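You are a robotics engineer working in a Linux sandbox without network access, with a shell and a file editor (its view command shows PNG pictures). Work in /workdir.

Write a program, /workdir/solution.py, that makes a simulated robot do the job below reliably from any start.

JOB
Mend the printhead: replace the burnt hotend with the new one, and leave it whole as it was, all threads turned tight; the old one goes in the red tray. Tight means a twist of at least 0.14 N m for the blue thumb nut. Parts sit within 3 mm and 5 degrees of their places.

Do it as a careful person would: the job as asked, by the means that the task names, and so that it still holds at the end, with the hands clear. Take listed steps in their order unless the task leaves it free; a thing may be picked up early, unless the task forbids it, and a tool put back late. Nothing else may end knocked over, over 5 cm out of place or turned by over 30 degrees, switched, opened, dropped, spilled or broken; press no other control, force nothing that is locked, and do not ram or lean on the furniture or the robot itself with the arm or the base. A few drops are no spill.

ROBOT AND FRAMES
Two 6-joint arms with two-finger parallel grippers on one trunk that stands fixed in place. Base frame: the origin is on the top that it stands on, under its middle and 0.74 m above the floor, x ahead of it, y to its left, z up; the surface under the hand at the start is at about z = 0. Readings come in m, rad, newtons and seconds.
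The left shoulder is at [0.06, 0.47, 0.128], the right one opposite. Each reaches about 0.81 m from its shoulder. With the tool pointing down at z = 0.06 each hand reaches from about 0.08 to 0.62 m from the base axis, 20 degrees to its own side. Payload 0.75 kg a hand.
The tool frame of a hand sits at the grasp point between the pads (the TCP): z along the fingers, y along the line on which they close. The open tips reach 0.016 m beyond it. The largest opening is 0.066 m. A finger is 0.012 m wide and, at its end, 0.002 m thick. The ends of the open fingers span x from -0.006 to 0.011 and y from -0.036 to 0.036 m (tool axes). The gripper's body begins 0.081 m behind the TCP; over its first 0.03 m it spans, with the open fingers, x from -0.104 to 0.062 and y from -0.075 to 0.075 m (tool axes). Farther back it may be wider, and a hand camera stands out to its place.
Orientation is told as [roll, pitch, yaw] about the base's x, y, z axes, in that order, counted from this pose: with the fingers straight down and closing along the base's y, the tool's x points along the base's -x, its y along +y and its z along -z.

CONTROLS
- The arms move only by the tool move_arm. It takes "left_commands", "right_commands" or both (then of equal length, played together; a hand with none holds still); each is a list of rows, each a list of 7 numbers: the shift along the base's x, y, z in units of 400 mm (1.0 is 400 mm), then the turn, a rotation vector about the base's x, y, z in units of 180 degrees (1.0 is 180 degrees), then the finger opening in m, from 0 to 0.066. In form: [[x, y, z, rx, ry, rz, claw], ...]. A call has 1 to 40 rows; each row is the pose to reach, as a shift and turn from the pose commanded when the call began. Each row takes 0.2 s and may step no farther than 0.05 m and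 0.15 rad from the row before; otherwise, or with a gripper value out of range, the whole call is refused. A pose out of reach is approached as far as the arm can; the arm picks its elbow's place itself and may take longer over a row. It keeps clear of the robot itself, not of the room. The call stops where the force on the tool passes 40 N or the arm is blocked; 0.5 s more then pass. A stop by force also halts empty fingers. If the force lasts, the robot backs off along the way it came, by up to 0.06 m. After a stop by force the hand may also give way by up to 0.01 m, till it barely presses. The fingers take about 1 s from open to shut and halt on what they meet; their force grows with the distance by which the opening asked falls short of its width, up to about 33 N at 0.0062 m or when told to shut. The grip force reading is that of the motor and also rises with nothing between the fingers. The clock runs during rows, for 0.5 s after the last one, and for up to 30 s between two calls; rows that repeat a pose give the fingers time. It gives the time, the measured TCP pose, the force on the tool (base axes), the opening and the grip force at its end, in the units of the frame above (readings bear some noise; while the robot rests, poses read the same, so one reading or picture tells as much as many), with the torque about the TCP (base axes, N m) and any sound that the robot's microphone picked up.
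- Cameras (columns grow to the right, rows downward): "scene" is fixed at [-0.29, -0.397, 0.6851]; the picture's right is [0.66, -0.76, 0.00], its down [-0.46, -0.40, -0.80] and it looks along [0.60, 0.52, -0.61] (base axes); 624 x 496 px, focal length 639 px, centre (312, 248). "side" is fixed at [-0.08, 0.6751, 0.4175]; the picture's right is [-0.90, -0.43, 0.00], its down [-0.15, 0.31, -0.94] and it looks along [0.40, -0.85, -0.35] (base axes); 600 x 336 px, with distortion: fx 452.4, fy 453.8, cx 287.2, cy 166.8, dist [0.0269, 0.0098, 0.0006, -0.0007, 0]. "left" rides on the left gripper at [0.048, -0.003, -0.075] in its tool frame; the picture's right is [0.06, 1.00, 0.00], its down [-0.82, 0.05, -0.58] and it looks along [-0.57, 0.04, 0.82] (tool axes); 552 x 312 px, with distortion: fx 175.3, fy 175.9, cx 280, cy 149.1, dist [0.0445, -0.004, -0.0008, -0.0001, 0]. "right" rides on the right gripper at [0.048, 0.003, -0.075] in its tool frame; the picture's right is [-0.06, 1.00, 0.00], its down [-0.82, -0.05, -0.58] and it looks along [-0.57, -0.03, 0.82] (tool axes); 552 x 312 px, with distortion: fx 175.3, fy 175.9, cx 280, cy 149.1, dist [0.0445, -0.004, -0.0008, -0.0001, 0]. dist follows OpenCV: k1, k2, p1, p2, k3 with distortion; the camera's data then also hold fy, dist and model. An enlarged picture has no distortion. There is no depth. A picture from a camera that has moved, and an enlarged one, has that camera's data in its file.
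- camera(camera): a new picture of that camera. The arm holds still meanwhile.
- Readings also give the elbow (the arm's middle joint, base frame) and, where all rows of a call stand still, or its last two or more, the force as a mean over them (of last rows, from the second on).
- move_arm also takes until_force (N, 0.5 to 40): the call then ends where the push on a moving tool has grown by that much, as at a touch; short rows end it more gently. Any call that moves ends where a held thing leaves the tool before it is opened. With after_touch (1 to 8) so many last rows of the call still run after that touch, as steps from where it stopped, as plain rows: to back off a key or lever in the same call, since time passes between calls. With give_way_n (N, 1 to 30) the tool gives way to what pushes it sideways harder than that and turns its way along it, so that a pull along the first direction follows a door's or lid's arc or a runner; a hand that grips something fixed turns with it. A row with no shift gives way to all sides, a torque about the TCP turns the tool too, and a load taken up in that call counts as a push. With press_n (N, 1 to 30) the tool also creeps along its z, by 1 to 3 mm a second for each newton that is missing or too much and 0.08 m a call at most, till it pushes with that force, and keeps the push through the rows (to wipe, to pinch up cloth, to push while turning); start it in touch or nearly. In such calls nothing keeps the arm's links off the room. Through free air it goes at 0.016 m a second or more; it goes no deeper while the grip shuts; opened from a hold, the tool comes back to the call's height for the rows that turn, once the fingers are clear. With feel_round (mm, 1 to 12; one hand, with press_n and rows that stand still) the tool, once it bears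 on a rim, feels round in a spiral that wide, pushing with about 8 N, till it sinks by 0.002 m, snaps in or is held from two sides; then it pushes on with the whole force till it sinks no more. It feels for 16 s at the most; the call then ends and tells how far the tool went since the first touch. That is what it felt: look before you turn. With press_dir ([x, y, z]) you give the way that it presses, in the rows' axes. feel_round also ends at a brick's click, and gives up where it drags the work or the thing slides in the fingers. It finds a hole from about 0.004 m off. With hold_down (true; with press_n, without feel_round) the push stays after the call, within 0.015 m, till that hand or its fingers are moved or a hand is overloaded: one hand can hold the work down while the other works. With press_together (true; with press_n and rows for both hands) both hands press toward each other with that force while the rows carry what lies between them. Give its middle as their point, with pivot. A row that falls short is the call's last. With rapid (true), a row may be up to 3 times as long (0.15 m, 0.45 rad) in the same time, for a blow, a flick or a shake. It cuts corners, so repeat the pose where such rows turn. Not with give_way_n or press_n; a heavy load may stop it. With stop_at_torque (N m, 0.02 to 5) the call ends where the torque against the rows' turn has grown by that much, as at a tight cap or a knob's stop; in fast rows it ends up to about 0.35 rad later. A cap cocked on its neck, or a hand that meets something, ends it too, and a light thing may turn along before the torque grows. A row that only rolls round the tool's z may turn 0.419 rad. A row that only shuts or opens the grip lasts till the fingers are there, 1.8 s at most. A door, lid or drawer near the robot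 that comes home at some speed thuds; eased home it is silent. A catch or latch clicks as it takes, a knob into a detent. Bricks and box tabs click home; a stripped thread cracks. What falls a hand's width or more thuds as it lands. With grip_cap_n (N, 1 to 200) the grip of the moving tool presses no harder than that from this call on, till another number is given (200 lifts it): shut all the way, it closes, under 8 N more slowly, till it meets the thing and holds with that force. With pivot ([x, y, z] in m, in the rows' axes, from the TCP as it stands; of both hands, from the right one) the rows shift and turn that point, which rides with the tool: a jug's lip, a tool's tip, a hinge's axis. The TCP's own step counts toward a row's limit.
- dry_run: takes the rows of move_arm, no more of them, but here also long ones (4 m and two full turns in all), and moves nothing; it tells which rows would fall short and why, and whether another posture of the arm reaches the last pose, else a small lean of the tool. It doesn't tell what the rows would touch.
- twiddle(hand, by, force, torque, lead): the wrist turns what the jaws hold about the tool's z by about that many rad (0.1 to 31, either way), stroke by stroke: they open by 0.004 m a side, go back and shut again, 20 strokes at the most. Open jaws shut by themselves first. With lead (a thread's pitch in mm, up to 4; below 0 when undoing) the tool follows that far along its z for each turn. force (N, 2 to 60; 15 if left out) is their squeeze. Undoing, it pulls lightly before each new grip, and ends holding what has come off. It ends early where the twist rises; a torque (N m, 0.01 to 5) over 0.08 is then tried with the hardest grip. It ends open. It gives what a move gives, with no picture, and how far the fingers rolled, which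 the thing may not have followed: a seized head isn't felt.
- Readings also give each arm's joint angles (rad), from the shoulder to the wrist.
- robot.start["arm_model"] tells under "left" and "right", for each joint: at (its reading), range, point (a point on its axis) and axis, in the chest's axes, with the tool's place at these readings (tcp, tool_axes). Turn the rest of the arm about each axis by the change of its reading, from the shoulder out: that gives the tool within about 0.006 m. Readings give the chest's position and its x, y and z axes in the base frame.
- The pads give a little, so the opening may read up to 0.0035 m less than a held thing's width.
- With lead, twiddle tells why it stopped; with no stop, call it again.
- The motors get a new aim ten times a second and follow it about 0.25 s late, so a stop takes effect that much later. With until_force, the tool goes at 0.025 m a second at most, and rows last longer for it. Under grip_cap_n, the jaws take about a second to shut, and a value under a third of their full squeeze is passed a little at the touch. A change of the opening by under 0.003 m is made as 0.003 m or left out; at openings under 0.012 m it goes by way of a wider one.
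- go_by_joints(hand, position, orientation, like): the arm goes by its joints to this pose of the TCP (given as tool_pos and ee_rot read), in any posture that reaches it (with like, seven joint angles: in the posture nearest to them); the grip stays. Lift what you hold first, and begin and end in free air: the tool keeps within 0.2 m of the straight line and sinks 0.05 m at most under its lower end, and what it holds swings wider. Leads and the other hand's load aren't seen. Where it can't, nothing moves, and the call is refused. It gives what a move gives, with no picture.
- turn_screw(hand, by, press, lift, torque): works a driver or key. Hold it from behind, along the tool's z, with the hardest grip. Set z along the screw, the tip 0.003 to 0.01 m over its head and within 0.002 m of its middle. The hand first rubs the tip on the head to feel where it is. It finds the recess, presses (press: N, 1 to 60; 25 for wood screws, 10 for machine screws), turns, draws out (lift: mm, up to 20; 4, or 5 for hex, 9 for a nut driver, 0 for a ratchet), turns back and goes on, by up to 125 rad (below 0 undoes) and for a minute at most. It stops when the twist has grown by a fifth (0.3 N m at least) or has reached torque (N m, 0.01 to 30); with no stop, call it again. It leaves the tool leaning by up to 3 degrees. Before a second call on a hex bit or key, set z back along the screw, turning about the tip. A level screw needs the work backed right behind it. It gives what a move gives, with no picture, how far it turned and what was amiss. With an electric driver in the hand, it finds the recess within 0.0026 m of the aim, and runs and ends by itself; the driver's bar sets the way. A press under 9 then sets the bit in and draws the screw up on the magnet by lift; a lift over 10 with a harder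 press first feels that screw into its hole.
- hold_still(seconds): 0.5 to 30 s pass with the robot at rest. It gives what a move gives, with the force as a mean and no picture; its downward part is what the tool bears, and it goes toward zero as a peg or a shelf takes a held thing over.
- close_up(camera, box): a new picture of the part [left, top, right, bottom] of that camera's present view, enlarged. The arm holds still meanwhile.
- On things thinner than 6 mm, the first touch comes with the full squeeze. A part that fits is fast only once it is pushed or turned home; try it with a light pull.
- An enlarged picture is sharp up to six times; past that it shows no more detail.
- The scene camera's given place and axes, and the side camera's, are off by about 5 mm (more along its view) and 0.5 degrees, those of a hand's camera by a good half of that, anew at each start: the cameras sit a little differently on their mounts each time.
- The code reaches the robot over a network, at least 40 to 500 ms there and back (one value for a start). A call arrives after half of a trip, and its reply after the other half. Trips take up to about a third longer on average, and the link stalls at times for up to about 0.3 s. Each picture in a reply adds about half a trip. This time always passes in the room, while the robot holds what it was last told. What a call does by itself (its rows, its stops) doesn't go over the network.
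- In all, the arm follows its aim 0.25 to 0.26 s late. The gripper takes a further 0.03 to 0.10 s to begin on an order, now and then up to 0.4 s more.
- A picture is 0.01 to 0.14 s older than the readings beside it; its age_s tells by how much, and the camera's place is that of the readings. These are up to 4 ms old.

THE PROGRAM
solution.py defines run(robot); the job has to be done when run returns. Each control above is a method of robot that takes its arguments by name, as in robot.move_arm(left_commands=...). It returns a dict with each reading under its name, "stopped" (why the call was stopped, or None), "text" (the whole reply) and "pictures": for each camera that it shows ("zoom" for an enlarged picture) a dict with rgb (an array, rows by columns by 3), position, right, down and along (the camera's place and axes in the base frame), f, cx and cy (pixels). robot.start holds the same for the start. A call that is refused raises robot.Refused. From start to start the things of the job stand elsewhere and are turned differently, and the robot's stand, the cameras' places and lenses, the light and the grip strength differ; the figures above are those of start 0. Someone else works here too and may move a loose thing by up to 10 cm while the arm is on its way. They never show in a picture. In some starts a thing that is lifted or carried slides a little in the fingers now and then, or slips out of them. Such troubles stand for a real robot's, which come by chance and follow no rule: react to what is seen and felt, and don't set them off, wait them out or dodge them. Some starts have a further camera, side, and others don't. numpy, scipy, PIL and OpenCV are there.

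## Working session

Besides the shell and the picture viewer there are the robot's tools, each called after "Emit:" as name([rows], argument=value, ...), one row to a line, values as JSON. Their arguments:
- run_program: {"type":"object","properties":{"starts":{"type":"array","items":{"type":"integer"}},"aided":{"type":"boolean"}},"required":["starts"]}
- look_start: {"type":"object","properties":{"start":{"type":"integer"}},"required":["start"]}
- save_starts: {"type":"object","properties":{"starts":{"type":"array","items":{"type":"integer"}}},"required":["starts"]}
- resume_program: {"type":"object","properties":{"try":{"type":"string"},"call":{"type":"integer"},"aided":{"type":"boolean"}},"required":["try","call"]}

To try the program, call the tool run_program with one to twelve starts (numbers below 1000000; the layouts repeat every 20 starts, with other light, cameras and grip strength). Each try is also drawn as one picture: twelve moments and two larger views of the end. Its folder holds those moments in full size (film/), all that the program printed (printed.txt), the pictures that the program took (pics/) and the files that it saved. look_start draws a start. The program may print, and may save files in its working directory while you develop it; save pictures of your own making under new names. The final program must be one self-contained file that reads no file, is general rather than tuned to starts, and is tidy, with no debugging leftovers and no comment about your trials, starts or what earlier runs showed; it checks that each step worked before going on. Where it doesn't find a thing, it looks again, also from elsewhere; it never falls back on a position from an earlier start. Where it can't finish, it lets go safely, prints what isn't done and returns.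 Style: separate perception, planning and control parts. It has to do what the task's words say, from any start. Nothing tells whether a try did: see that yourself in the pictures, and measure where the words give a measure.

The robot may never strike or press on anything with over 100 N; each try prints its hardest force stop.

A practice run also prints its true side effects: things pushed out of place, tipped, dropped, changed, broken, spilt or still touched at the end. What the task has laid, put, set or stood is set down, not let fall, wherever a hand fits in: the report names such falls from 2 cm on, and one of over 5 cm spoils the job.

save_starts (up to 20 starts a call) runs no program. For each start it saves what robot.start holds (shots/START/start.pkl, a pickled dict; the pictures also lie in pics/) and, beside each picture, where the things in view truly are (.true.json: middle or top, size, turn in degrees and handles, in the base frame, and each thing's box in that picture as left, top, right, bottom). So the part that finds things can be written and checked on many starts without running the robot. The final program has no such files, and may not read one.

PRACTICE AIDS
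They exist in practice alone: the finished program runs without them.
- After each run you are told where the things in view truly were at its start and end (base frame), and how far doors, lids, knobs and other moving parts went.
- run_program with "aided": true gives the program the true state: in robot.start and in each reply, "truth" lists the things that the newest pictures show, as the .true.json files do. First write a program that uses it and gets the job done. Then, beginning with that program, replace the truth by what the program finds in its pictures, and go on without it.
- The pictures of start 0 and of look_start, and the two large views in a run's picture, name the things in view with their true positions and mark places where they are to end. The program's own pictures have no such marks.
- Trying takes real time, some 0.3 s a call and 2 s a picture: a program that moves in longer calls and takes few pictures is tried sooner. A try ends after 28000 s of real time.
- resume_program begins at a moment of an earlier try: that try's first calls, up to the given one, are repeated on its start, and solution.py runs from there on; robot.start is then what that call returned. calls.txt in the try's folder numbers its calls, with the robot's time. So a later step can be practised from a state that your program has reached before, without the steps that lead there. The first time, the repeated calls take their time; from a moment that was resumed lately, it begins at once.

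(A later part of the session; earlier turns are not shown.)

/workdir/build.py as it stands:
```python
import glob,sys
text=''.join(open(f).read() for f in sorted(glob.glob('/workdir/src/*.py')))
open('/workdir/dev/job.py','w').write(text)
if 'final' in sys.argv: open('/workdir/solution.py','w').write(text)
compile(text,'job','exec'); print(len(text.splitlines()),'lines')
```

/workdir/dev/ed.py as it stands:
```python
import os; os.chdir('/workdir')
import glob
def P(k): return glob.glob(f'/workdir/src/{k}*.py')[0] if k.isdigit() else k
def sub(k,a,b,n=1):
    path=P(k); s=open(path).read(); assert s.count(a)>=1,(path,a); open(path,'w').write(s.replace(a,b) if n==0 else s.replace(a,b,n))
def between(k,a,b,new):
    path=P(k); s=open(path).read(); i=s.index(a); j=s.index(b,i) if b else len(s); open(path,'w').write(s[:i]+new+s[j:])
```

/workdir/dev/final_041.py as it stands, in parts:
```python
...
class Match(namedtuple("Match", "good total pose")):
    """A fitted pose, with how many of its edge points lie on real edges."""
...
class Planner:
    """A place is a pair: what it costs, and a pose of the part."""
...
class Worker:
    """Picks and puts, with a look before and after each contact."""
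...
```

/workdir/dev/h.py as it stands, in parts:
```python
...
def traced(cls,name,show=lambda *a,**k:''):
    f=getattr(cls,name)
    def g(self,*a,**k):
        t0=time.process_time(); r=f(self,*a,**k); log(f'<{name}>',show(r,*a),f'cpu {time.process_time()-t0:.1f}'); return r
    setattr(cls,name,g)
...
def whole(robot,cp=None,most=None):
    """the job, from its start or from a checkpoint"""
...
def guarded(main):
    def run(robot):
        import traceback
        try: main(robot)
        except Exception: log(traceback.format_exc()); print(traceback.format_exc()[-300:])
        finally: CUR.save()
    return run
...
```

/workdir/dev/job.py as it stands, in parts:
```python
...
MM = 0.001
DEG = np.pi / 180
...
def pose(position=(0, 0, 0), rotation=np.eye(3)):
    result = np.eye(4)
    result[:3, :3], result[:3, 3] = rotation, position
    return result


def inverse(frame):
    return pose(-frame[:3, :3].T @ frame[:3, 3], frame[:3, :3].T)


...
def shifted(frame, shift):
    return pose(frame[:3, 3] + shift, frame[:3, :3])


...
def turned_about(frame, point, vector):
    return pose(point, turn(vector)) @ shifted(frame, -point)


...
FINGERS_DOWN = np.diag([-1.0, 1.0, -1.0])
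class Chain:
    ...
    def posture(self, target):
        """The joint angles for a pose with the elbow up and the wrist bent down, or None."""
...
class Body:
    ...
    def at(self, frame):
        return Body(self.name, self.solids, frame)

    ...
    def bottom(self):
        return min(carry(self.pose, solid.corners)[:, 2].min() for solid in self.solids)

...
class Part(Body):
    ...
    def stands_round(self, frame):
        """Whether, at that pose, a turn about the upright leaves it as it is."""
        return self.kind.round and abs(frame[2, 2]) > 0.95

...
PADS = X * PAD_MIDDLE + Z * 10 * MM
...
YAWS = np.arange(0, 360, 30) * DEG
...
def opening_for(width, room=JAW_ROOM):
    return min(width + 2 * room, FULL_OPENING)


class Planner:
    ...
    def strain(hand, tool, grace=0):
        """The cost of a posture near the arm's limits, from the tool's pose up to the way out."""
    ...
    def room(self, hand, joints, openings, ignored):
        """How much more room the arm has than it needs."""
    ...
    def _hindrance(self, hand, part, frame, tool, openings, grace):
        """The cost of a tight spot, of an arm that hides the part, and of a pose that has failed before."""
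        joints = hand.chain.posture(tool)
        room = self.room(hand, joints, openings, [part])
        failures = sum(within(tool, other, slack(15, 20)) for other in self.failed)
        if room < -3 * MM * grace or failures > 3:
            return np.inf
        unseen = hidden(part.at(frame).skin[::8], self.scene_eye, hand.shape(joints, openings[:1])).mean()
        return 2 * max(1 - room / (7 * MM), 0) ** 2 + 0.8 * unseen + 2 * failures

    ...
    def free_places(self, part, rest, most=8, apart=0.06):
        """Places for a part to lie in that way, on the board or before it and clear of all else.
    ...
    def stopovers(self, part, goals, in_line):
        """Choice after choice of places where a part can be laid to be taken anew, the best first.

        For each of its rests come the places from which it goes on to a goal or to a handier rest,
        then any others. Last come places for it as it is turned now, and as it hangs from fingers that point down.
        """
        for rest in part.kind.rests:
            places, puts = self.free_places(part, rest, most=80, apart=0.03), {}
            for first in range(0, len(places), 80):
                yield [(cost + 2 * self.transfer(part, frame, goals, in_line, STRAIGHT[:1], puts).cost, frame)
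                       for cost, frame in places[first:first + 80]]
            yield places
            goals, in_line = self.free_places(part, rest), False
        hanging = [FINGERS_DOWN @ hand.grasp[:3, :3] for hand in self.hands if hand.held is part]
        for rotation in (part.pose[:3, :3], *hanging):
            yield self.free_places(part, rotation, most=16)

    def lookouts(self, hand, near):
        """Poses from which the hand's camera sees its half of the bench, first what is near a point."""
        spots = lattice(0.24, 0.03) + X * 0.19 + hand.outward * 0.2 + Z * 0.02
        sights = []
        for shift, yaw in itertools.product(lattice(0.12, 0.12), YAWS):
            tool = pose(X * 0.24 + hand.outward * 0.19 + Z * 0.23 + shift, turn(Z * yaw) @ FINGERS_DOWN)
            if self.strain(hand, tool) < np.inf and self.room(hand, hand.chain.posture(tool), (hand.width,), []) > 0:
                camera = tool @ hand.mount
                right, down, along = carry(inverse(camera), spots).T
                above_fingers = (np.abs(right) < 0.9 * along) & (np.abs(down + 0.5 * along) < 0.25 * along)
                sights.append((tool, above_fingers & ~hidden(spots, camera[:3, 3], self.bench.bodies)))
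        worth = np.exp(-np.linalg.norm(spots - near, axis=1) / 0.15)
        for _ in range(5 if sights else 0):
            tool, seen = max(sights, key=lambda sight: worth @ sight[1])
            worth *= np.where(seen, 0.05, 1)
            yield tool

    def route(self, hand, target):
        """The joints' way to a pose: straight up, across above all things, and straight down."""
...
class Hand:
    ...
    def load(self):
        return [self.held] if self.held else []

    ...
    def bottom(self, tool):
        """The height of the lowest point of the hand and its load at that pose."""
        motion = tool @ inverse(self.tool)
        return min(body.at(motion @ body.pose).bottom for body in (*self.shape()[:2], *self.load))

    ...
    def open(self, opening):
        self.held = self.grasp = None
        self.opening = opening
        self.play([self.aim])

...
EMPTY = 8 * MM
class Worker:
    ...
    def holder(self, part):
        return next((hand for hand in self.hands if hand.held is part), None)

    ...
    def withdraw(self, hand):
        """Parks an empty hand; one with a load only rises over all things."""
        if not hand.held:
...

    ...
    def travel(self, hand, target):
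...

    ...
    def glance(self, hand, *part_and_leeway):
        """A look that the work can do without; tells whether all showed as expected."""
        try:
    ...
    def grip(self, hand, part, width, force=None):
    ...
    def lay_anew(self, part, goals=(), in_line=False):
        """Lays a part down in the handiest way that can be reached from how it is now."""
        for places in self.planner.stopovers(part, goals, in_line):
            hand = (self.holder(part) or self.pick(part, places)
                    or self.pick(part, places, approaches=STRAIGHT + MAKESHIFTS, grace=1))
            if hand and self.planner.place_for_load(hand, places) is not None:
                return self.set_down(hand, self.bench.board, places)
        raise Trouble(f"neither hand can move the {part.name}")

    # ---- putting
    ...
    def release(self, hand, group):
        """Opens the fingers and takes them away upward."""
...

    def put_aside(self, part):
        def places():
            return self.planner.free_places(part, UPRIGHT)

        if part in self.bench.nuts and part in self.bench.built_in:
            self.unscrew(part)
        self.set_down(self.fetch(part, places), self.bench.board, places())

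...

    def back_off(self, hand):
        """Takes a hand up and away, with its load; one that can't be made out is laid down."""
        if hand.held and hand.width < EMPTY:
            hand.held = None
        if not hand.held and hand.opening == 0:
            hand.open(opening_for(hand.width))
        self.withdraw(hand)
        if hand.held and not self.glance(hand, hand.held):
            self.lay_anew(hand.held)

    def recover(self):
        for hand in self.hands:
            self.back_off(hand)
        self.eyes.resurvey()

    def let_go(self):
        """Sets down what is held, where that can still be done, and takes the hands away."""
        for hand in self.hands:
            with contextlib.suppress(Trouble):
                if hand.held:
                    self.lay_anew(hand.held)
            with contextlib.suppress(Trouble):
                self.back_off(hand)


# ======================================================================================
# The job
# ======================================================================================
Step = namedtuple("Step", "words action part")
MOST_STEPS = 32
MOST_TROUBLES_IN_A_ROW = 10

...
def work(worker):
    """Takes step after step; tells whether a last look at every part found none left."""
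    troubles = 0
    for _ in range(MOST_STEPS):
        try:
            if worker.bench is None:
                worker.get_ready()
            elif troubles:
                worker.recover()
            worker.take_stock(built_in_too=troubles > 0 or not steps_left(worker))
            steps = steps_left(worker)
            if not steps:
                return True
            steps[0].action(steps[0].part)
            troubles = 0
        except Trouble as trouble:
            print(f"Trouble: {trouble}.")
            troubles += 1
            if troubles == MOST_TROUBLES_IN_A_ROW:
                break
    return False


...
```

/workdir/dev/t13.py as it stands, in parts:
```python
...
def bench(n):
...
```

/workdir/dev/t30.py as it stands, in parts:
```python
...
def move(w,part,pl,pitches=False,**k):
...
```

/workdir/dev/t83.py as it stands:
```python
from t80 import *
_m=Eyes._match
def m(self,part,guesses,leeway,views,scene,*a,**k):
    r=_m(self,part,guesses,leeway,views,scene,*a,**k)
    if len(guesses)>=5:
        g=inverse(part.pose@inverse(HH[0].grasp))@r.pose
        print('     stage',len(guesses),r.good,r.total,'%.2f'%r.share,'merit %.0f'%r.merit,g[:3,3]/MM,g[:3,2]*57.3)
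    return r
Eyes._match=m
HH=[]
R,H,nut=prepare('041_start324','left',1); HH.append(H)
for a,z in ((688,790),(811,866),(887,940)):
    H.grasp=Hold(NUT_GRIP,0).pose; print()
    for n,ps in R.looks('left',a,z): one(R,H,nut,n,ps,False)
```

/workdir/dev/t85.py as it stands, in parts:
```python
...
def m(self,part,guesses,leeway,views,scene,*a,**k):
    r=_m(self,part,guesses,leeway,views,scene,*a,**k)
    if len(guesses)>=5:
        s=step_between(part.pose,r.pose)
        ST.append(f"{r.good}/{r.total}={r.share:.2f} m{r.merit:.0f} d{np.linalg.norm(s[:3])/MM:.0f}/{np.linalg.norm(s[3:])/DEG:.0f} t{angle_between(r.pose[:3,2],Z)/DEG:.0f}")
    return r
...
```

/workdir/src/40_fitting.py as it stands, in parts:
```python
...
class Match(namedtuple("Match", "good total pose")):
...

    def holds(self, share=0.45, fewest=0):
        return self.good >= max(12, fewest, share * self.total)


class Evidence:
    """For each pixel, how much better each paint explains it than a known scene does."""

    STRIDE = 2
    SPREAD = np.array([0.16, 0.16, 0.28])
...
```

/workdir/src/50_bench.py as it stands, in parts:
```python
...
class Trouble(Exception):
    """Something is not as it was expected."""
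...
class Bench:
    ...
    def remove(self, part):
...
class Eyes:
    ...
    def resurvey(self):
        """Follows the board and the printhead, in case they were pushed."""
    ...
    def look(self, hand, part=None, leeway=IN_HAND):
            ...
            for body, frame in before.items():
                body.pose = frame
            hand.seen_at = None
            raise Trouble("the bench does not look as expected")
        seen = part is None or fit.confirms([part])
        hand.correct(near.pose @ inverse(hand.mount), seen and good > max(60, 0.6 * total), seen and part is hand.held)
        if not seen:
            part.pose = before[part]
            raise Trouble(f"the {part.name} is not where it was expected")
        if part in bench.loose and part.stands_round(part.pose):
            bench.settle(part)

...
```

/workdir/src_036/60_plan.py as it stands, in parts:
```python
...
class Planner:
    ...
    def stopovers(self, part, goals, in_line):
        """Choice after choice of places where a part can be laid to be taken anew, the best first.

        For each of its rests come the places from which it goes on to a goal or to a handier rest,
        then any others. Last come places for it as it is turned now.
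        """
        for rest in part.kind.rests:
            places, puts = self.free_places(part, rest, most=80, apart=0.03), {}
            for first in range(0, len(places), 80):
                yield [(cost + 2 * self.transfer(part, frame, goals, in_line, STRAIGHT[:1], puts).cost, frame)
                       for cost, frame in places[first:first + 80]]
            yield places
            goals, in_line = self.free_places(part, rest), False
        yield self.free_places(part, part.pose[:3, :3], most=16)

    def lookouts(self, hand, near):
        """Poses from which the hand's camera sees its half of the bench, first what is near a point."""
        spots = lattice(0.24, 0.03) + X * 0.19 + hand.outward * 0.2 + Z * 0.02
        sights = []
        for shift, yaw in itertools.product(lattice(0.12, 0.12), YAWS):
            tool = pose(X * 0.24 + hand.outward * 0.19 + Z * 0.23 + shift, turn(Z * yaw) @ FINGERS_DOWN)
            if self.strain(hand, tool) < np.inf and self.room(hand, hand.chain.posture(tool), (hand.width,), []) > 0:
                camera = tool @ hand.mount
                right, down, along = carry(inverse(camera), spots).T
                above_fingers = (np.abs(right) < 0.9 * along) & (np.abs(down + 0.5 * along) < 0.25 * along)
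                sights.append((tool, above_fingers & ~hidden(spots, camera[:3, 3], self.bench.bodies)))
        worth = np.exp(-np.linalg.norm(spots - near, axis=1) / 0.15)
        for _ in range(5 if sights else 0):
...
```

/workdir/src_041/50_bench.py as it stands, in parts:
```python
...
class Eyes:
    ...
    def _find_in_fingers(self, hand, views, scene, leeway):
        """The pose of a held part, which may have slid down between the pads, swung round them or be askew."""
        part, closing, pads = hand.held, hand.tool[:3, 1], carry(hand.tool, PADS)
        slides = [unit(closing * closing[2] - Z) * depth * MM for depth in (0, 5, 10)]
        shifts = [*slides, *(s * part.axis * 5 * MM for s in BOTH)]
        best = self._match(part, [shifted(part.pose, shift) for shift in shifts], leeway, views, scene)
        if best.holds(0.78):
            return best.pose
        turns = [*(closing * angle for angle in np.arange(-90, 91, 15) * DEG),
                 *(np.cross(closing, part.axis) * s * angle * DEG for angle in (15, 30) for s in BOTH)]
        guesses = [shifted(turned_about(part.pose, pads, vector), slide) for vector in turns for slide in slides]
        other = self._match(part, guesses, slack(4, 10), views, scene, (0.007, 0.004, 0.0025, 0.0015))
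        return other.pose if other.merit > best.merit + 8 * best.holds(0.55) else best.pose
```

```bash
cd /workdir; export OMP_NUM_THREADS=1 OPENBLAS_NUM_THREADS=1
mkdir -p dev/wip_twostage; cp src/*.py dev/wip_twostage/; cp src_041/*.py src/
cd dev; python3 - <<'E'
from ed import *
sub('40','''    def holds(self, share=0.45, fewest=0):
        return self.good >= max(12, fewest, share * self.total)
''','''    def holds(self, share=0.45, fewest=0):
        return self.good >= max(12, fewest, share * self.total)

    def overrules(self, belief):
        """Whether it is better than the match of what was believed: by far, if that one fits tolerably."""
        lead = self.good / max(self.total, 1) - belief.good / max(belief.total, 1)
        return self.merit > belief.merit and (lead > 0.18 or not belief.holds(0.6))
''')
sub('50','return other.pose if other.merit > best.merit + 8 * best.holds(0.55) else best.pose','return other.pose if other.overrules(best) else best.pose')
E
cd ..; python3 build.py; cd dev; sed -i 's/r\.share/(r.good\/max(r.total,1))/' t83.py; sed -i 's/{r\.share:\.2f}/{r.good\/max(r.total,1):.2f}/' t85.py; python3 t83.py 2>&1 | cut -c1-170 | grep -v "stage 5 .* 0\.[89]"
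```

```text
2098 lines

688 (45, 46) [(77, 93), (0, 0)] [ 64.9 184.6  23.5] z[ 0.8 -0.8 57.3] grasp [ 2.6  0.  12.8] [ -0.2   0.  -57.3] 
692 (190, 206) [(82, 92), (0, 0)] [  1.4  40.  131.4] z[-1.   0.2 57.3] grasp [ 2.5  0.  12.8] [ -0.4  -0.  -57.3] 
697 (282, 301) [(78, 90), (0, 0)] [  0.4  39.6 110.4] z[-0.8 -0.3 57.3] grasp [ 2.5  0.1 13.7] [ -0.1  -0.  -57.3] 
701 (250, 271) [(78, 92), (0, 0)] [ -0.3  38.5 102.2] z[ 0.2 -0.4 57.3] grasp [ 2.5  0.1 16. ] [  0.8  -0.  -57.3] 
707 (252, 271) [(73, 95), (0, 0)] [  1.2  38.8 106.8] z[-0.6 -0.5 57.3] grasp [ 2.4  0.1 16.1] [  1.2   0.  -57.3] 
     stage 5 71 96 0.74 merit 28 [ 2.3  0.1 16.7] [  1.1   0.1 -57.3]
     stage 51 84 109 0.77 merit 35 [-0.5  0.3 16.9] [ 23.1  -1.5 -52.4]
711 (328, 349) [(70, 97), (0, 0)] [  1.   41.1 132.4] z[-0.  -0.8 57.3] grasp [ 2.3  0.1 16.2] [  1.2   0.  -57.3] 
723 (151, 224) [(87, 97), (24, 24)] [ -4.9 109.   70.2] z[16.1 18.4 51.8] grasp [ 3.1  0.2 15. ] [  2.3   0.  -57.3] 
727 (271, 339) [(88, 95), (21, 21)] [ -5.8 109.5 130.6] z[17.5 18.1 51.5] grasp [ 3.3  0.1 14.6] [  1.7  -0.  -57.3] 
740 (212, 230) [(79, 94), (0, 0)] [ -1.2  38.9 133.4] z[ 1.6 -1.2 57.3] grasp [ 3.3  0.  14.4] [  1.5  -0.  -57.3] 
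     stage 5 66 87 0.76 merit 27 [ 3.6  0.  14.4] [  1.6  -0.3 -57.3]
     stage 51 76 95 0.80 merit 33 [ 1.6 -0.4 17.7] [  3.    9.3 -56.5]
745 (284, 302) [(66, 90), (0, 0)] [ -0.7  39.5 110. ] z[-0.2 -2.5 57.2] grasp [ 3.6 -0.  14.5] [  1.6  -0.  -57.3] 
     stage 5 75 97 0.77 merit 31 [ 3.6  0.  14.5] [  1.4   0.  -57.3]
     stage 51 87 106 0.82 merit 39 [-1.8  1.5 21.9] [  8.  -27.  -49.9]
749 (341, 356) [(74, 98), (0, 0)] [ -0.8  41.  131.9] z[ 0.2 -2.3 57.3] grasp [ 3.6  0.  14.5] [  1.2  -0.  -57.3] 
761 (182, 237) [(86, 98), (33, 33)] [ -4.5 105.2  70.4] z[20.1 20.2 49.7] grasp [ 2.2  0.1 16.8] [  1.2  -0.  -57.3] 
765 (281, 351) [(89, 95), (30, 31)] [ -6.  106.1 128.7] z[20.2 19.8 49.8] grasp [ 2.3  0.  16.6] [  1.6  -0.  -57.3] 
777 (149, 205) [(83, 95), (26, 26)] [ -6.5 108.   60.3] z[16.4 17.1 52.2] grasp [ 2.3  0.  16.4] [  2.1   0.  -57.3] 
782 (143, 164) [(95, 95), (26, 26)] [ -5.  107.2  11.8] z[15.1 16.2 52.8] grasp [ 2.2  0.1 16.6] [  2.4   0.  -57.2] 
786 (139, 161) [(93, 93), (25, 25)] [ -5.4 106.9   8.4] z[13.9 14.8 53.6] grasp [ 2.2  0.  16.4] [  4.2  -0.  -57.1] 

     stage 5 73 92 0.79 merit 32 [ 2.7 -0.  12.2] [  0.1   0.2 -57.3]
811 (130, 145) [(73, 92), (0, 0)] [ -9.9 107.7  23.4] z[ 2.1  0.3 57.3] grasp [ 2.6  0.  12.3] [  0.2   0.  -57.3] 
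816 (205, 223) [(76, 90), (0, 0)] [ -2.   40.1 130. ] z[-0.  -0.7 57.3] grasp [ 2.4  0.  14.9] [  0.2   0.  -57.3] 
     stage 5 74 94 0.79 merit 32 [ 2.4  0.  18.8] [  0.2  -0.  -57.3]
821 (255, 277) [(73, 94), (0, 0)] [  1.   37.8 106.1] z[-0.9 -0.5 57.3] grasp [ 2.3  0.  18.8] [  0.4   0.  -57.3] 
825 (326, 348) [(79, 100), (0, 0)] [  0.4  39.6 126. ] z[-0.6 -0.7 57.3] grasp [ 2.2  0.  19.1] [  0.2   0.  -57.3] 
     stage 5 69 100 0.69 merit 24 [ 2.2  0.1 19. ] [  0.4  -0.  -57.3]
     stage 51 81 105 0.77 merit 34 [-1.6  1.7 24.6] [  7.9 -25.1 -50.9]
837 (250, 256) [(69, 101), (0, 0)] [ -1.7  37.5 133.4] z[ 0.1  0.2 57.3] grasp [ 2.2  0.1 19.2] [  0.3  -0.  -57.3] 
     stage 5 69 103 0.67 merit 23 [ 2.1  0.1 19.2] [  0.4  -0.  -57.3]
     stage 51 89 112 0.79 merit 39 [-2.1  0.2 22.7] [ 26.3  -0.  -50.9]
841 (247, 255) [(68, 101), (0, 0)] [ -1.7  37.5 133.6] z[ 0.   0.1 57.3] grasp [ 2.1  0.1 19.3] [  0.5   0.  -57.3] 
853 (188, 248) [(89, 105), (41, 41)] [ -8.1 107.3  63.1] z[15.1  9.2 54.5] grasp [ 1.8 -0.2 20.1] [  1.5  -0.  -57.3] 
858 (157, 214) [(93, 98), (42, 42)] [ -7.3 106.1  12.3] z[15.4  9.3 54.4] grasp [ 1.6 -0.1 20.3] [  2.6  -0.  -57.2] 
862 (142, 197) [(96, 98), (39, 39)] [ -7.1 106.4   8.1] z[14.2  8.3 54.9] grasp [ 1.6 -0.1 20. ] [  4.   -0.  -57.2] 

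887 (131, 178) [(81, 94), (0, 0)] [-12.3 107.2  22. ] z[ 5.3  1.9 57. ] grasp [ 2.6  0.1 12. ] [  0.7  -0.  -57.3] 
     stage 5 73 93 0.78 merit 31 [ 2.4  0.  12.8] [  0.7   0.  -57.3]
892 (212, 238) [(70, 93), (0, 0)] [ -1.6  40.4 132.5] z[-0.3 -0.6 57.3] grasp [ 2.4  0.  12.4] [  0.8   0.  -57.3] 
     stage 51 92 106 0.87 merit 44 [ 0.5 -0.9 13.8] [  6.3  28.2 -49.5]
897 (249, 267) [(70, 95), (0, 0)] [  0.   36.7 112.5] z[-1.7 -0.5 57.3] grasp [ 2.2  0.  12.7] [  1.3   0.  -57.3] 
     stage 5 71 95 0.75 merit 28 [ 2.1 -0.  13. ] [  1.4   0.4 -57.3]
     stage 51 86 106 0.81 merit 38 [-1.   0.3 16.6] [ 18.6  -1.6 -54.2]
901 (310, 336) [(68, 97), (0, 0)] [ -0.5  38.4 130.9] z[-1.4 -1.2 57.3] grasp [ 2.2  0.  12.8] [  1.5  -0.  -57.3] 
     stage 5 68 95 0.72 merit 25 [ 2.2  0.  12.7] [  1.7   0.2 -57.3]
     stage 51 90 106 0.85 merit 42 [ 0.1  0.1 15.6] [ -0.7  12.5 -55.9]
913 (331, 352) [(66, 94), (0, 0)] [ -0.4  40.8 136.2] z[-1.  -1.6 57.3] grasp [ 2.2  0.1 12.7] [  1.8   0.  -57.3] 
     stage 5 69 96 0.72 merit 26 [ 2.1 -0.  13. ] [  1.9   0.3 -57.3]
     stage 51 89 105 0.85 merit 42 [ 0.6 -0.2 14.7] [  2.5  12.6 -55.8]
925 (331, 353) [(67, 97), (0, 0)] [ -0.4  41.  136.4] z[-1.  -1.8 57.3] grasp [ 2.1  0.  12.8] [  2.    0.  -57.3] 
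     stage 5 67 96 0.70 merit 24 [ 2.1  0.  12.8] [  2.2   0.2 -57.3]
     stage 51 90 106 0.85 merit 42 [-0.4  0.  16.3] [ -0.2  11.4 -56.1]
937 (332, 351) [(65, 95), (0, 0)] [ -0.5  41.3 137.2] z[-0.9 -2.1 57.3] grasp [ 2.2  0.1 12.8] [  2.3  -0.  -57.3] 
```

```bash
cd /workdir/dev; export OMP_NUM_THREADS=1 OPENBLAS_NUM_THREADS=1
python3 t85.py 2>&1 | sed -e 's/corr [0-9.]* | //' -e 's/is not where it was expected/NOT/' | cut -c1-190 | awk 'NR%2==1{a=$0;next}{ if (index($0,"|") && a !~ /031_start14\/03/) print a "\n" $0}'
```

```text
031_start14/0292 (274, 292) new hotend [(127, 133), (0, 0)] [-54.9 185.8 29.3] z[40.1 40.8 2.3] T[-55 186 30] y136 t88 4.0s 
       29/126=0.23 m-28 d0/1 t90  |  123/128=0.96 m65 d7/25 t88
031_start14/0296 (322, 412) new hotend [(1, 104), (0, 33)] [-61.5 182.2 151. ] z[16.9 8.5 -54.1] T[-57 189 174] y136 t88 4.6s the new hotend NOT
       29/146=0.20 m-37 d6/2 t159  |  46/136=0.34 m-15 d11/27 t142
032_start114/0756 (156, 170) thumb nut [(84, 95), (22, 22)] [40.9 111.6 24. ] z[-0.6 -3.5 57.2] T[42 111 24] y-73 t1 4.8s 
       88/136=0.65 m27 d7/3 t94  |  104/114=0.91 m53 d1/88 t4
034_start118/0217 (257, 275) thumb nut [(72, 93), (0, 0)] [68. 107.8 59.6] z[1.2 -0.5 57.3] T[68 107 58] y-47 t1 4.5s 
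       73/94=0.78 m31 d0/1 t1  |  82/100=0.82 m37 d1/11 t11
035_start121/0642 (13, 119) thumb nut [(6, 60), (0, 0)] [65.4 201. 60. ] z[1.1 57.3 0.5] T[93 223 71] y-174 t88 4.6s the bench does not look as expected
       29/56=0.52 m4 d5/0 t88  |  34/58=0.59 m8 d4/87 t173
035_start121/0647 (16, 40) thumb nut [(38, 59), (0, 0)] [58.3 185.5 3.9] z[-15.4 4.5 -55. ] T[94 225 26] y-173 t89 4.3s 
       15/36=0.42 m-1 d0/0 t86  |  47/66=0.71 m17 d14/86 t165
035_start121/0651 (2, 37) thumb nut [(23, 25), (0, 0)] [59.4 196.8 131.9] z[-7.5 -52.5 -21.8] T[85 230 156] y-172 t88 4.1s 
       15/21=0.71 m6 d1/0 t163  |  23/25=0.92 m12 d11/75 t112
035_start121/0663 (3, 33) thumb nut [(15, 21), (0, 0)] [56.9 186. 134.4] z[-15.1 4.6 -55.1] T[85 230 159] y-172 t88 4.4s 
       16/21=0.76 m7 d4/0 t164  |  24/27=0.89 m12 d7/57 t116
035_start121/0675 (19, 162) thumb nut [(11, 99), (0, 0)] [17.7 204.9 63.4] z[-15.4 4.9 -55. ] T[58 230 84] y161 t94 5.0s the bench does not look as expected
       45/78=0.58 m10 d2/0 t155  |  68/85=0.80 m30 d5/33 t172
035_start121/0680 (33, 94) thumb nut [(44, 57), (0, 0)] [14.5 191.5 22.2] z[-2.6 14.4 -55.4] T[59 227 35] y161 t95 5.1s 
       43/57=0.75 m17 d2/1 t166  |  53/70=0.76 m22 d1/14 t167
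035_start121/0684 (20, 67) thumb nut [(50, 67), (0, 0)] [19.8 203.6 3.9] z[0.9 -0.9 -57.3] T[58 240 19] y169 t109 4.6s 
       45/91=0.49 m4 d0/1 t168  |  53/59=0.90 m26 d4/11 t178
035_start132/0537 (329, 343) new hotend [(118, 128), (0, 0)] [0.4 -21.1 116.4] z[0.1 49.1 29.5] T[0 -21 116] y-178 t60 5.3s 
       13/93=0.14 m-29 d7/1 t2  |  123/125=0.98 m67 d23/60 t59
035_start133/0574 (76, 83) thumb nut [(95, 108), (24, 26)] [10.2 -134.2 28.4] z[0.1 -41.9 -39.1] T[11 -134 29] y-159 t133 4.6s 
       54/107=0.50 m6 d2/0 t1  |  123/136=0.90 m62 d5/133 t132
035_start133/0658 (58, 94) thumb nut [(109, 114), (32, 33)] [98. -38.8 23.1] z[29.3 -49.2 -0.3] T[98 -38 24] y30 t90 5.0s 
       74/131=0.56 m15 d1/1 t3  |  144/148=0.97 m77 d3/91 t90
035_start133/0705 (45, 48) thumb nut [(73, 97), (3, 3)] [79.1 -169.1 16.8] z[-57.3 0.3 -0.8] T[80 -169 16] y-90 t90 4.9s 
       77/101=0.76 m32 d0/1 t91  |  82/104=0.79 m35 d0/5 t89
035_start133/0709 (38, 39) thumb nut [(74, 96), (4, 4)] [78.5 -168.3 10.5] z[-57.3 0.3 -0.7] T[80 -168 10] y-89 t90 4.8s 
       78/101=0.77 m33 d0/0 t91  |  84/105=0.80 m37 d1/5 t95
035_start133/0734 (17, 18) thumb nut [(19, 37), (15, 15)] [79.8 -168.5 28.4] z[-57.3 0.7 -1.8] T[80 -168 29] y-90 t90 4.6s 
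       32/51=0.63 m9 d3/0 t91  |  33/53=0.62 m9 d1/2 t93
035_start139/0344 (127, 129) new hotend [(51, 52), (121, 121)] [-137.6 49.2 15.6] z[-39.1 41.9 0.5] T[-137 48 17] y43 t90 4.9s 
       53/185=0.29 m-30 d9/11 t92  |  143/183=0.78 m61 d5/21 t90
036_start121/0585 (288, 294) thumb nut [(54, 80), (18, 36)] [-36.7 81.7 25.7] z[1.2 2.8 57.2] T[-37 83 28] y-101 t165 4.6s 
       72/116=0.62 m20 d1/1 t1  |  98/128=0.77 m40 d2/30 t30
036_start121/0599 (341, 358) thumb nut [(68, 92), (32, 56)] [-7.4 108.7 129.7] z[2.2 2.6 57.2] T[-8 108 132] y46 t177 5.0s 
       108/151=0.72 m40 d2/1 t3  |  125/155=0.81 m55 d1/14 t11
036_start121/0620 (343, 361) thumb nut [(70, 94), (31, 55)] [-6.5 108.3 131.6] z[2. 2.2 57.2] T[-7 108 134] y46 t177 5.0s 
       112/149=0.75 m45 d2/1 t3  |  119/147=0.81 m53 d1/8 t5
036_start121/0637 (151, 161) thumb nut [(77, 98), (37, 49)] [-4.8 108.7 13.6] z[0.1 -0.2 57.3] T[-5 108 17] y47 t178 5.0s 
       112/146=0.77 m46 d1/0 t1  |  120/147=0.82 m54 d1/7 t7
036_start121/0641 (124, 135) thumb nut [(74, 99), (35, 48)] [-4.8 107.5 3.2] z[-0.1 -0.7 57.3] T[-5 108 7] y47 t178 4.3s 
       109/145=0.75 m44 d0/1 t1  |  107/132=0.81 m48 d0/11 t11
036_start121/0666 (131, 144) thumb nut [(72, 95), (32, 45)] [-5.7 109.5 21.1] z[-0.1 -5.4 57. ] T[-6 109 24] y47 t179 4.8s 
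       104/140=0.74 m41 d1/1 t4  |  118/152=0.78 m50 d2/20 t21
036_start121/0670 (99, 125) thumb nut [(77, 103), (38, 48)] [-4.1 114.4 57.5] z[-3.1 -0.2 57.2] T[-5 114 61] y61 t162 4.6s 
       109/148=0.74 m42 d0/2 t1  |  113/143=0.79 m49 d0/24 t23
036_start124/0616 (161, 161) thumb nut [(84, 114), (3, 16)] [44.6 -92.1 15.5] z[-57.3 -0.6 -1.5] T[42 -92 17] y-58 t159 4.7s 
       92/135=0.68 m31 d1/2 t90  |  101/127=0.80 m44 d1/23 t96
036_start124/0620 (64, 66) thumb nut [(89, 93), (37, 43)] [69. -172.9 52. ] z[20. 3.3 -53.6] T[69 -172 52] y-157 t157 4.6s 
       90/139=0.65 m27 d1/1 t93  |  128/139=0.92 m65 d3/82 t159
036_start124/0832 (223, 237) thumb nut [(68, 95), (23, 31)] [-0.1 -37. 97.7] z[1.7 2.7 57.2] T[0 -37 101] y114 t177 5.2s 
       95/126=0.75 m38 d2/1 t2  |  106/120=0.88 m52 d1/14 t12
036_start125/0101 (266, 306) thumb nut [(5, 40), (1, 10)] [82. -16.5 139.7] z[-1.5 1.9 57.3] T[0 38 96] y-90 t0 4.2s the thumb nut NOT
       10/46=0.22 m-11 d5/0 t2  |  18/51=0.35 m-5 d8/32 t30
036_start125/0426 (350, 471) new hotend [(83, 87), (67, 67)] [0.2 -0.4 72. ] z[-0. 0.2 57.3] T[0 1 71] y36 t0 5.3s 
       117/160=0.73 m45 d4/1 t0  |  120/157=0.76 m49 d4/11 t3
036_start128/0484 (84, 86) fan cover [(103, 144), (27, 27)] [55.3 227.9 30.9] z[-0.4 -0.8 -57.3] T[54 228 31] y180 t180 7.1s 
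       145/197=0.74 m56 d1/1 t179  |  145/198=0.73 m56 d0/0 t179
036_start138/0517 (48, 51) burnt hotend [(64, 88), (34, 39)] [-15.4 -206.4 15.2] z[57.3 -0.2 0.8] T[-15 -206 15] y75 t91 5.3s 
       96/130=0.74 m38 d1/1 t89  |  97/128=0.76 m39 d1/2 t89
036_start138/0945 (275, 290) thumb nut [(65, 90), (29, 30)] [-1. 38.9 128.1] z[0.3 -0.5 57.3] T[-1 39 128] y112 t0 4.9s 
       92/118=0.78 m39 d2/1 t1  |  110/137=0.80 m48 d2/20 t20
038_start303/0198 (353, 381) thumb nut [(80, 100), (25, 27)] [-0.9 40.7 129.5] z[0.2 -0.2 57.3] T[-1 40 129] y109 t0 5.0s 
       88/120=0.73 m34 d3/1 t1  |  101/123=0.82 m46 d3/12 t11
```

```bash
cd /workdir/dev; export OMP_NUM_THREADS=1 OPENBLAS_NUM_THREADS=1
python3 - <<'E'
from ed import *
sub('40','lead > 0.18','lead > 0.2')
sub('60','''        then any others. Last come places for it as it is turned now, and as it hangs from fingers that point down.
''','''        then any others. Last come places for it as it is turned now.
''')
between('60','        hanging = [FINGERS_DOWN','    def lookouts','''        yield self.free_places(part, part.pose[:3, :3], most=16)

    def last_resort(self, hand):
        """A pose with the fingers down in which a load just reaches some free spot, however it is held."""
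        part, openings = hand.held, (hand.width, opening_for(hand.width))
        for _, place in self.free_places(part, FINGERS_DOWN @ hand.grasp[:3, :3], most=16):
            for yaw in YAWS if part.stands_round(place) else [0]:
                tool = turned_about(place @ inverse(hand.grasp), place[:3, 3], Z * yaw)
                tool = shifted(tool, Z * (part.at(place).bottom - hand.bottom(tool)))
                if self.strain(hand, tool) < np.inf and self.room(hand, hand.chain.posture(tool), openings, []) > -2 * MM:
                    return tool
        raise Trouble(f"there is no free place for the {part.name}")

''')
sub('80','''        raise Trouble(f"neither hand can move the {part.name}")
''','''        if not self.holder(part):
            raise Trouble(f"neither hand can move the {part.name}")
        self.shed(part)
''')
sub('80','''    def put_aside(self, part):
''','''    def shed(self, part):
        """Sets a held part down as it hangs from the fingers, without another look at it."""
        hand = self.holder(part)
        tool = self.planner.last_resort(hand)
        self.travel(hand, shifted(tool, Z * 0.04))
        for height in (0.015, 0):
            self.glance(hand)
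            hand.move(shifted(tool, Z * height), stride=0.003, free=height > 0)
        self.release(hand, self.bench.loose)

    def put_aside(self, part):
''')
between('80','    def back_off(self, hand):','','''    def back_off(self, hand):
        """Takes a hand up and away, with its load."""
        if hand.held and hand.width < EMPTY:
            hand.held = None
        if not hand.held and hand.opening == 0:
            hand.open(opening_for(hand.width))
        self.withdraw(hand)

    def recover(self, afresh):
        """Backs off, and lays down a load that can't be made out or is to be taken afresh."""
        for hand in self.hands:
            self.back_off(hand)
            if hand.held and (not self.glance(hand, hand.held) or afresh):
                self.lay_anew(hand.held)
        self.eyes.resurvey()

    def let_go(self):
        """Sets down what is held, as neatly as can still be done, and takes the hands away."""
        for hand in self.hands:
            for put_down in (self.lay_anew, self.shed, self.shed):
                with contextlib.suppress(Trouble):
                    self.back_off(hand)
                    if hand.held:
                        put_down(hand.held)
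            with contextlib.suppress(Trouble):
                self.back_off(hand)
''')
sub('90','MOST_STEPS = 32\nMOST_TROUBLES_IN_A_ROW = 10','MOST_STEPS = 40\nMOST_TROUBLES_IN_A_ROW = 14\nTROUBLES_TO_A_GRIP = 4')
sub('90','worker.recover()','worker.recover(afresh=troubles % TROUBLES_TO_A_GRIP == 0)')
E
cd ..; python3 build.py; awk 'length>120{print FILENAME": "FNR}' src/*.py; ls runs/041_start323 runs/041_start323/film | head -40; sed -n 1,60p dev/t30.py
```

```text
2123 lines
src/60_plan.py: 192
runs/041_start323:
calls.txt
film
film.png
pics
printed.txt
solution.py

runs/041_start323/film:
00_0s.png
01_30s.png
02_71s.png
03_109s.png
04_173s.png
05_239s.png
06_314s.png
07_474s.png
08_668s.png
09_822s.png
10_968s.png
11_1082s.png
"""planner test: t30.py first last [rand]"""
from t13 import *
import t13
from multiprocessing import Pool
def move(w,part,pl,pitches=False,**k):
    P,b=w.planner,w.bench; T=P.transfer(part,part.pose,pl,pitches,**k)
    if T.hand is None: return None
    H=T.hand; H.joints=H.parking.copy(); H.width=T.opening
    P.route(H,shifted(T.tool,Z*.045)); H.joints=H.chain.posture(T.tool); H.take(part); b.remove(part); H.width=T.width
    fr=P.place_for_load(H,pl)
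    if fr is None: raise Trouble('nostance')
    c=fr@inverse(H.grasp); P.route(H,shifted(c,Z*.03)); H.joints=H.parking.copy(); H.held=None; part.pose=fr; b.loose.append(part)
    POSES.append((H.side,T.tool)); POSES.append((H.side,c))
    return f'{H.side[0]}{T.cost:.1f}'+'*'*(T.opening>T.width+.0141)
POSES=[]
def one(k):
    t13.YAW0=90 if k in (13,19) else -90; w=bench(k%20); b,P=w.bench,w.planner; out=[]; rng=np.random.default_rng(k); t0=time.time(); POSES.clear()
    try:
        def jog(part):
            home=part.position
            for _ in range(200):
                g=home+turn(Z*rng.uniform(0,7))@X*rng.uniform(.03,.1); b.remove(part); g[2]=b.height_under(g[None])[0]
                fr=part.resting(turn(Z*rng.uniform(0,7))@LYING,g); o=[x for x in b.bodies if x not in (b.board,b.table)]+[Body('f',[*BOARD[1:],*BOARD_EDGES],b.board.pose)]
                if g[2]<.013 and g[0]>.03 and gap([part.at(fr)],o)>.004: part.pose=fr; break
            b.loose.append(part)
        if k>=20: jog(b.new)
        out.append('N@'+str((carry(inverse(b.stand.pose),b.new.position)/MM).round().astype(int)[:2].tolist())+f' y{np.degrees(np.arctan2(*b.new.axis[1::-1])):.0f}')
        for nut in b.nuts: r=move(w,nut,P.free_places(nut,UPRIGHT),True); out+=['NUT FAIL'] if r is None else []
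        out.append('C:'+str(move(w,b.cover,P.free_places(b.cover,UPRIGHT))))
        out.append('B:'+str(move(w,b.burnt,P.tray_places(b.burnt))))
        goal=[(0,b.seat(b.new))]
        for att in range(4):
            r=move(w,b.new,goal,grace=min(att,1))
            if r: break
            for n,pl in enumerate(P.stopovers(b.new,goal,False)):
                s=move(w,b.new,pl) or move(w,b.new,pl,grace=1,approaches=STRAIGHT+MAKESHIFTS)
                if s: break
            out.append(f'S{n}:{s}'+str((carry(inverse(b.stand.pose),b.new.position)/MM).round().astype(int)[:2].tolist()))
            if not s: break
        out.append(f'N:{r}')
        b.remove(b.new); b.built_in.append(b.new)
        r=move(w,b.cover,[(0,b.seat(b.cover))]); b.remove(b.cover); b.built_in.append(b.cover); out+=['COVER BACK FAIL']*(r is None)
        for nut in b.nuts: r=move(w,nut,[(0,b.seat(nut))],True); b.remove(nut); b.built_in.append(nut); out+=['NUT BACK FAIL']*(r is None)
    except Trouble as e: out.append('FAIL '+str(e))
    return f"{k} {' '.join(out)} {time.time()-t0:.0f}s",list(POSES)
if __name__=='__main__':
    allp=[]
    with Pool(2) as Q:
        for r,p in Q.imap(one,range(int(sys.argv[1]),int(sys.argv[2]))): print(r,flush=True); allp+=p
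    pickle.dump(allp,open(f'/tmp/poses_{sys.argv[1]}.pkl','wb'))
```

```bash
cd /workdir/dev; export OMP_NUM_THREADS=1 OPENBLAS_NUM_THREADS=1
python3 - <<'E'
from ed import *
sub('60','''                if self.strain(hand, tool) < np.inf and self.room(hand, hand.chain.posture(tool), openings, []) > -2 * MM:
                    return tool
''','''                joints = hand.chain.posture(tool)
                if self.strain(hand, tool) < np.inf and self.room(hand, joints, openings, []) > -2 * MM:
                    return tool
''')
E
cd ..; python3 build.py; cd dev
cat > t86.py <<'E'
from t13 import *
import t13
from multiprocessing import Pool
def one(k):
    t13.YAW0=90 if k in (13,19) else -90; w=bench(k%20); b,P=w.bench,w.planner; out=[]; rng=np.random.default_rng(k); t0=time.time()
    for part in (b.nuts[0],b.cover,b.new):
        keep=part.pose; grp=b.loose if part in b.loose else b.built_in; b.remove(part)
        for H in w.hands:
            for trial in range(2):
                hold=part.holds[rng.integers(len(part.holds))]
                H.joints=H.home.copy(); H.held=part; H.width=hold.grip.width-1*MM
                H.grasp=shifted(turned_about(hold.pose,PADS,rng.normal(size=3)*.3*trial),rng.normal(size=3)*[.002,0,.004]*trial); part.pose=H.tool@H.grasp
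                try:
                    T=P.last_resort(H); P.route(H,shifted(T,Z*.04)); out.append(f'{H.bottom(T)/MM:.0f}')
                except Trouble as x: out.append(f'[{part.name} {H.side} {x}]')
                H.held=None; H.joints=H.parking.copy()
        part.pose=keep; grp.append(part)
    return f"{k} {' '.join(out)} {time.time()-t0:.0f}s"
if __name__=='__main__':
    with Pool(2) as Q:
        for r in Q.imap(one,range(20)): print(r,flush=True)
E
timeout 550 python3 t86.py
```

```text
2124 lines
0 12 12 12 12 12 12 12 12 12 12 12 12 75s
1 12 12 12 12 12 12 12 [fan cover right there is no free place for the fan cover] 12 12 12 12 56s
2 12 12 12 12 12 12 12 12 12 12 12 12 76s
3 12 12 12 12 12 12 12 12 12 12 12 12 73s
4 12 12 12 12 12 12 12 12 12 12 12 12 63s
5 12 12 12 12 12 12 12 12 12 12 12 12 67s
6 12 12 12 12 12 12 12 12 12 12 12 12 84s
7 12 12 12 12 12 12 12 12 12 12 12 12 54s
8 12 12 12 12 12 12 12 12 12 12 12 12 58s
9 12 12 12 12 12 12 12 12 12 12 12 12 80s
10 12 12 12 12 12 12 12 12 12 12 12 12 46s
11 12 12 12 12 12 12 12 12 12 12 12 12 86s
12 12 12 12 12 12 12 12 12 12 12 12 12 70s
13 12 12 12 12 12 12 12 12 12 12 12 12 84s
14 12 12 12 12 12 12 12 12 12 12 12 12 66s
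```

```bash
cd /workdir/dev; export OMP_NUM_THREADS=1 OPENBLAS_NUM_THREADS=1
cat > t87.py <<'E'
from t13 import *
import t13
k=1; t13.YAW0=-90; w=bench(k); b,P=w.bench,w.planner; rng=np.random.default_rng(k)
for part in (b.nuts[0],b.cover):
    keep=part.pose; grp=b.loose if part in b.loose else b.built_in; b.remove(part)
    for H in w.hands:
        for trial in range(2):
            hold=part.holds[rng.integers(len(part.holds))]
            H.joints=H.home.copy(); H.held=part; H.width=hold.grip.width-1*MM
            H.grasp=shifted(turned_about(hold.pose,PADS,rng.normal(size=3)*.3*trial),rng.normal(size=3)*[.002,0,.004]*trial); part.pose=H.tool@H.grasp
            if part is b.cover and H.side=='right' and trial:
                print(hold.pitch/DEG,H.grasp[:3,3]/MM,H.width)
                t0=time.time(); pl=P.free_places(part,FINGERS_DOWN@H.grasp[:3,:3],most=16); print(len(pl),time.time()-t0)
                for _,place in pl[::5]:
                    tool=place@inverse(H.grasp); tool=shifted(tool,Z*(part.at(place).bottom-H.bottom(tool))); j=H.chain.posture(tool)
                    print(tool[:3,3]/MM,tool[:3,2],'%.1f'%P.strain(H,tool),j is not None and '%.1f'%(P.room(H,j,(H.width,opening_for(H.width)),[])/MM))
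            H.held=None; H.joints=H.parking.copy()
    part.pose=keep; grp.append(part)
E
python3 t87.py; grep -n "def gap" -A16 ../src/20_solids.py; grep -n "def bottom" -B1 -A4 ../src/20_solids.py
```

```text
-90.0 [ 5.4  0.2 27.1] 0.031
48 8.25625205039978
[313.5 194.8  68. ] [-0.  0. -1.] inf False
[346.6 238.2  68. ] [-0. -0. -1.] inf False
[320.8 288.5  68. ] [ 0. -0. -1.] inf False
[131.2  19.5  56. ] [-0.  0. -1.] inf -9.1
[255.8 172.6  68. ] [ 0. -0. -1.] inf False
[140.8 -47.5  56. ] [ 0. -0. -1.] inf 2.1
[ 130.6 -121.8   56. ] [-0. -0. -1.] inf 8.0
[369.4 153.8  68. ] [ 0.  0. -1.] inf False
[ 131.2 -196.5   56. ] [-0.  0. -1.] inf 8.0
[131.2 223.5  56. ] [-0.  0. -1.] inf False
132:def gap(bodies, others):
133-    """How near two sets of bodies come to each other, FAR at most."""
134-    pairs = [(a, b) for a in bodies for b in others
135-             if np.linalg.norm(a.position - b.position) < a.radius + b.radius + FAR]
136-    return min((b.distance(a.skin) for pair in pairs for a, b in (pair, pair[::-1])), default=FAR)
137-
138-
139-def slack(shift_mm, turn_deg, rise_mm=None, tilt_deg=None):
140-    """Uncertainty of a pose; height and tilt may be known better or worse than the rest."""
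141-    rise_mm = shift_mm if rise_mm is None else rise_mm
142-    tilt_deg = turn_deg if tilt_deg is None else tilt_deg
143-    return np.r_[np.array([shift_mm, shift_mm, rise_mm]) * MM,
144-                 np.array([tilt_deg, tilt_deg, turn_deg]) * DEG]
145-
146-
147-def within(frame, other, tolerance):
148-    return np.all(np.abs(step_between(frame, other)) < tolerance)
115-    @property
116:    def bottom(self):
117-        return min(carry(self.pose, solid.corners)[:, 2].min() for solid in self.solids)
118-
119-    def entry(self, origin, rays):
120-        """Range and paint of what each ray meets first on this body."""
```

```bash
cd /workdir/dev; export OMP_NUM_THREADS=1 OPENBLAS_NUM_THREADS=1
python3 - <<'E'
from ed import *
sub('60','if self.strain(hand, tool) < np.inf and self.room(hand, joints, openings, []) > -2 * MM:','if self.strain(hand, tool, 1) < np.inf and self.room(hand, joints, openings, []) > -2 * MM:')
E
cd ..; python3 build.py
cat > solution.py <<'E'
import sys; sys.path.insert(0,'/workdir/dev')
from h import *
def main(robot):
    n=int(os.getcwd().split('start')[-1]); traced(Worker,'shed'); traced(Worker,'lay_anew'); traced(Worker,'let_go')
    _over=Worker.bring_over; _down=Worker.set_down; count={}
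    if n==324:
        def down(self,hand,base,places):
            p=hand.held; count[p.name]=count.get(p.name,0)+1
            if count[p.name]==1 and p.name!='burnt hotend':
                if p.name=='thumb nut': hand.grasp=turned_about(hand.grasp,PADS,X*25*DEG); p.pose=hand.tool@hand.grasp
                return self.shed(p)
            return _down(self,hand,base,places)
        Worker.set_down=down
        def over(self,hand,base,places,height):
            if base is self.bench.stand and hand.held is self.bench.new:
                count['o']=count.get('o',0)+1
                if count['o']<=4: raise Trouble('injected')
            return _over(self,hand,base,places,height)
        Worker.bring_over=over
    else:
        def over(self,hand,base,places,height):
            if hand.held.name==('thumb nut' if n==329 else 'fan cover'): raise Trouble('injected')
            return _over(self,hand,base,places,height)
        Worker.bring_over=over
    whole(robot)
run=guarded(main)
E
```

```text
2124 lines
```

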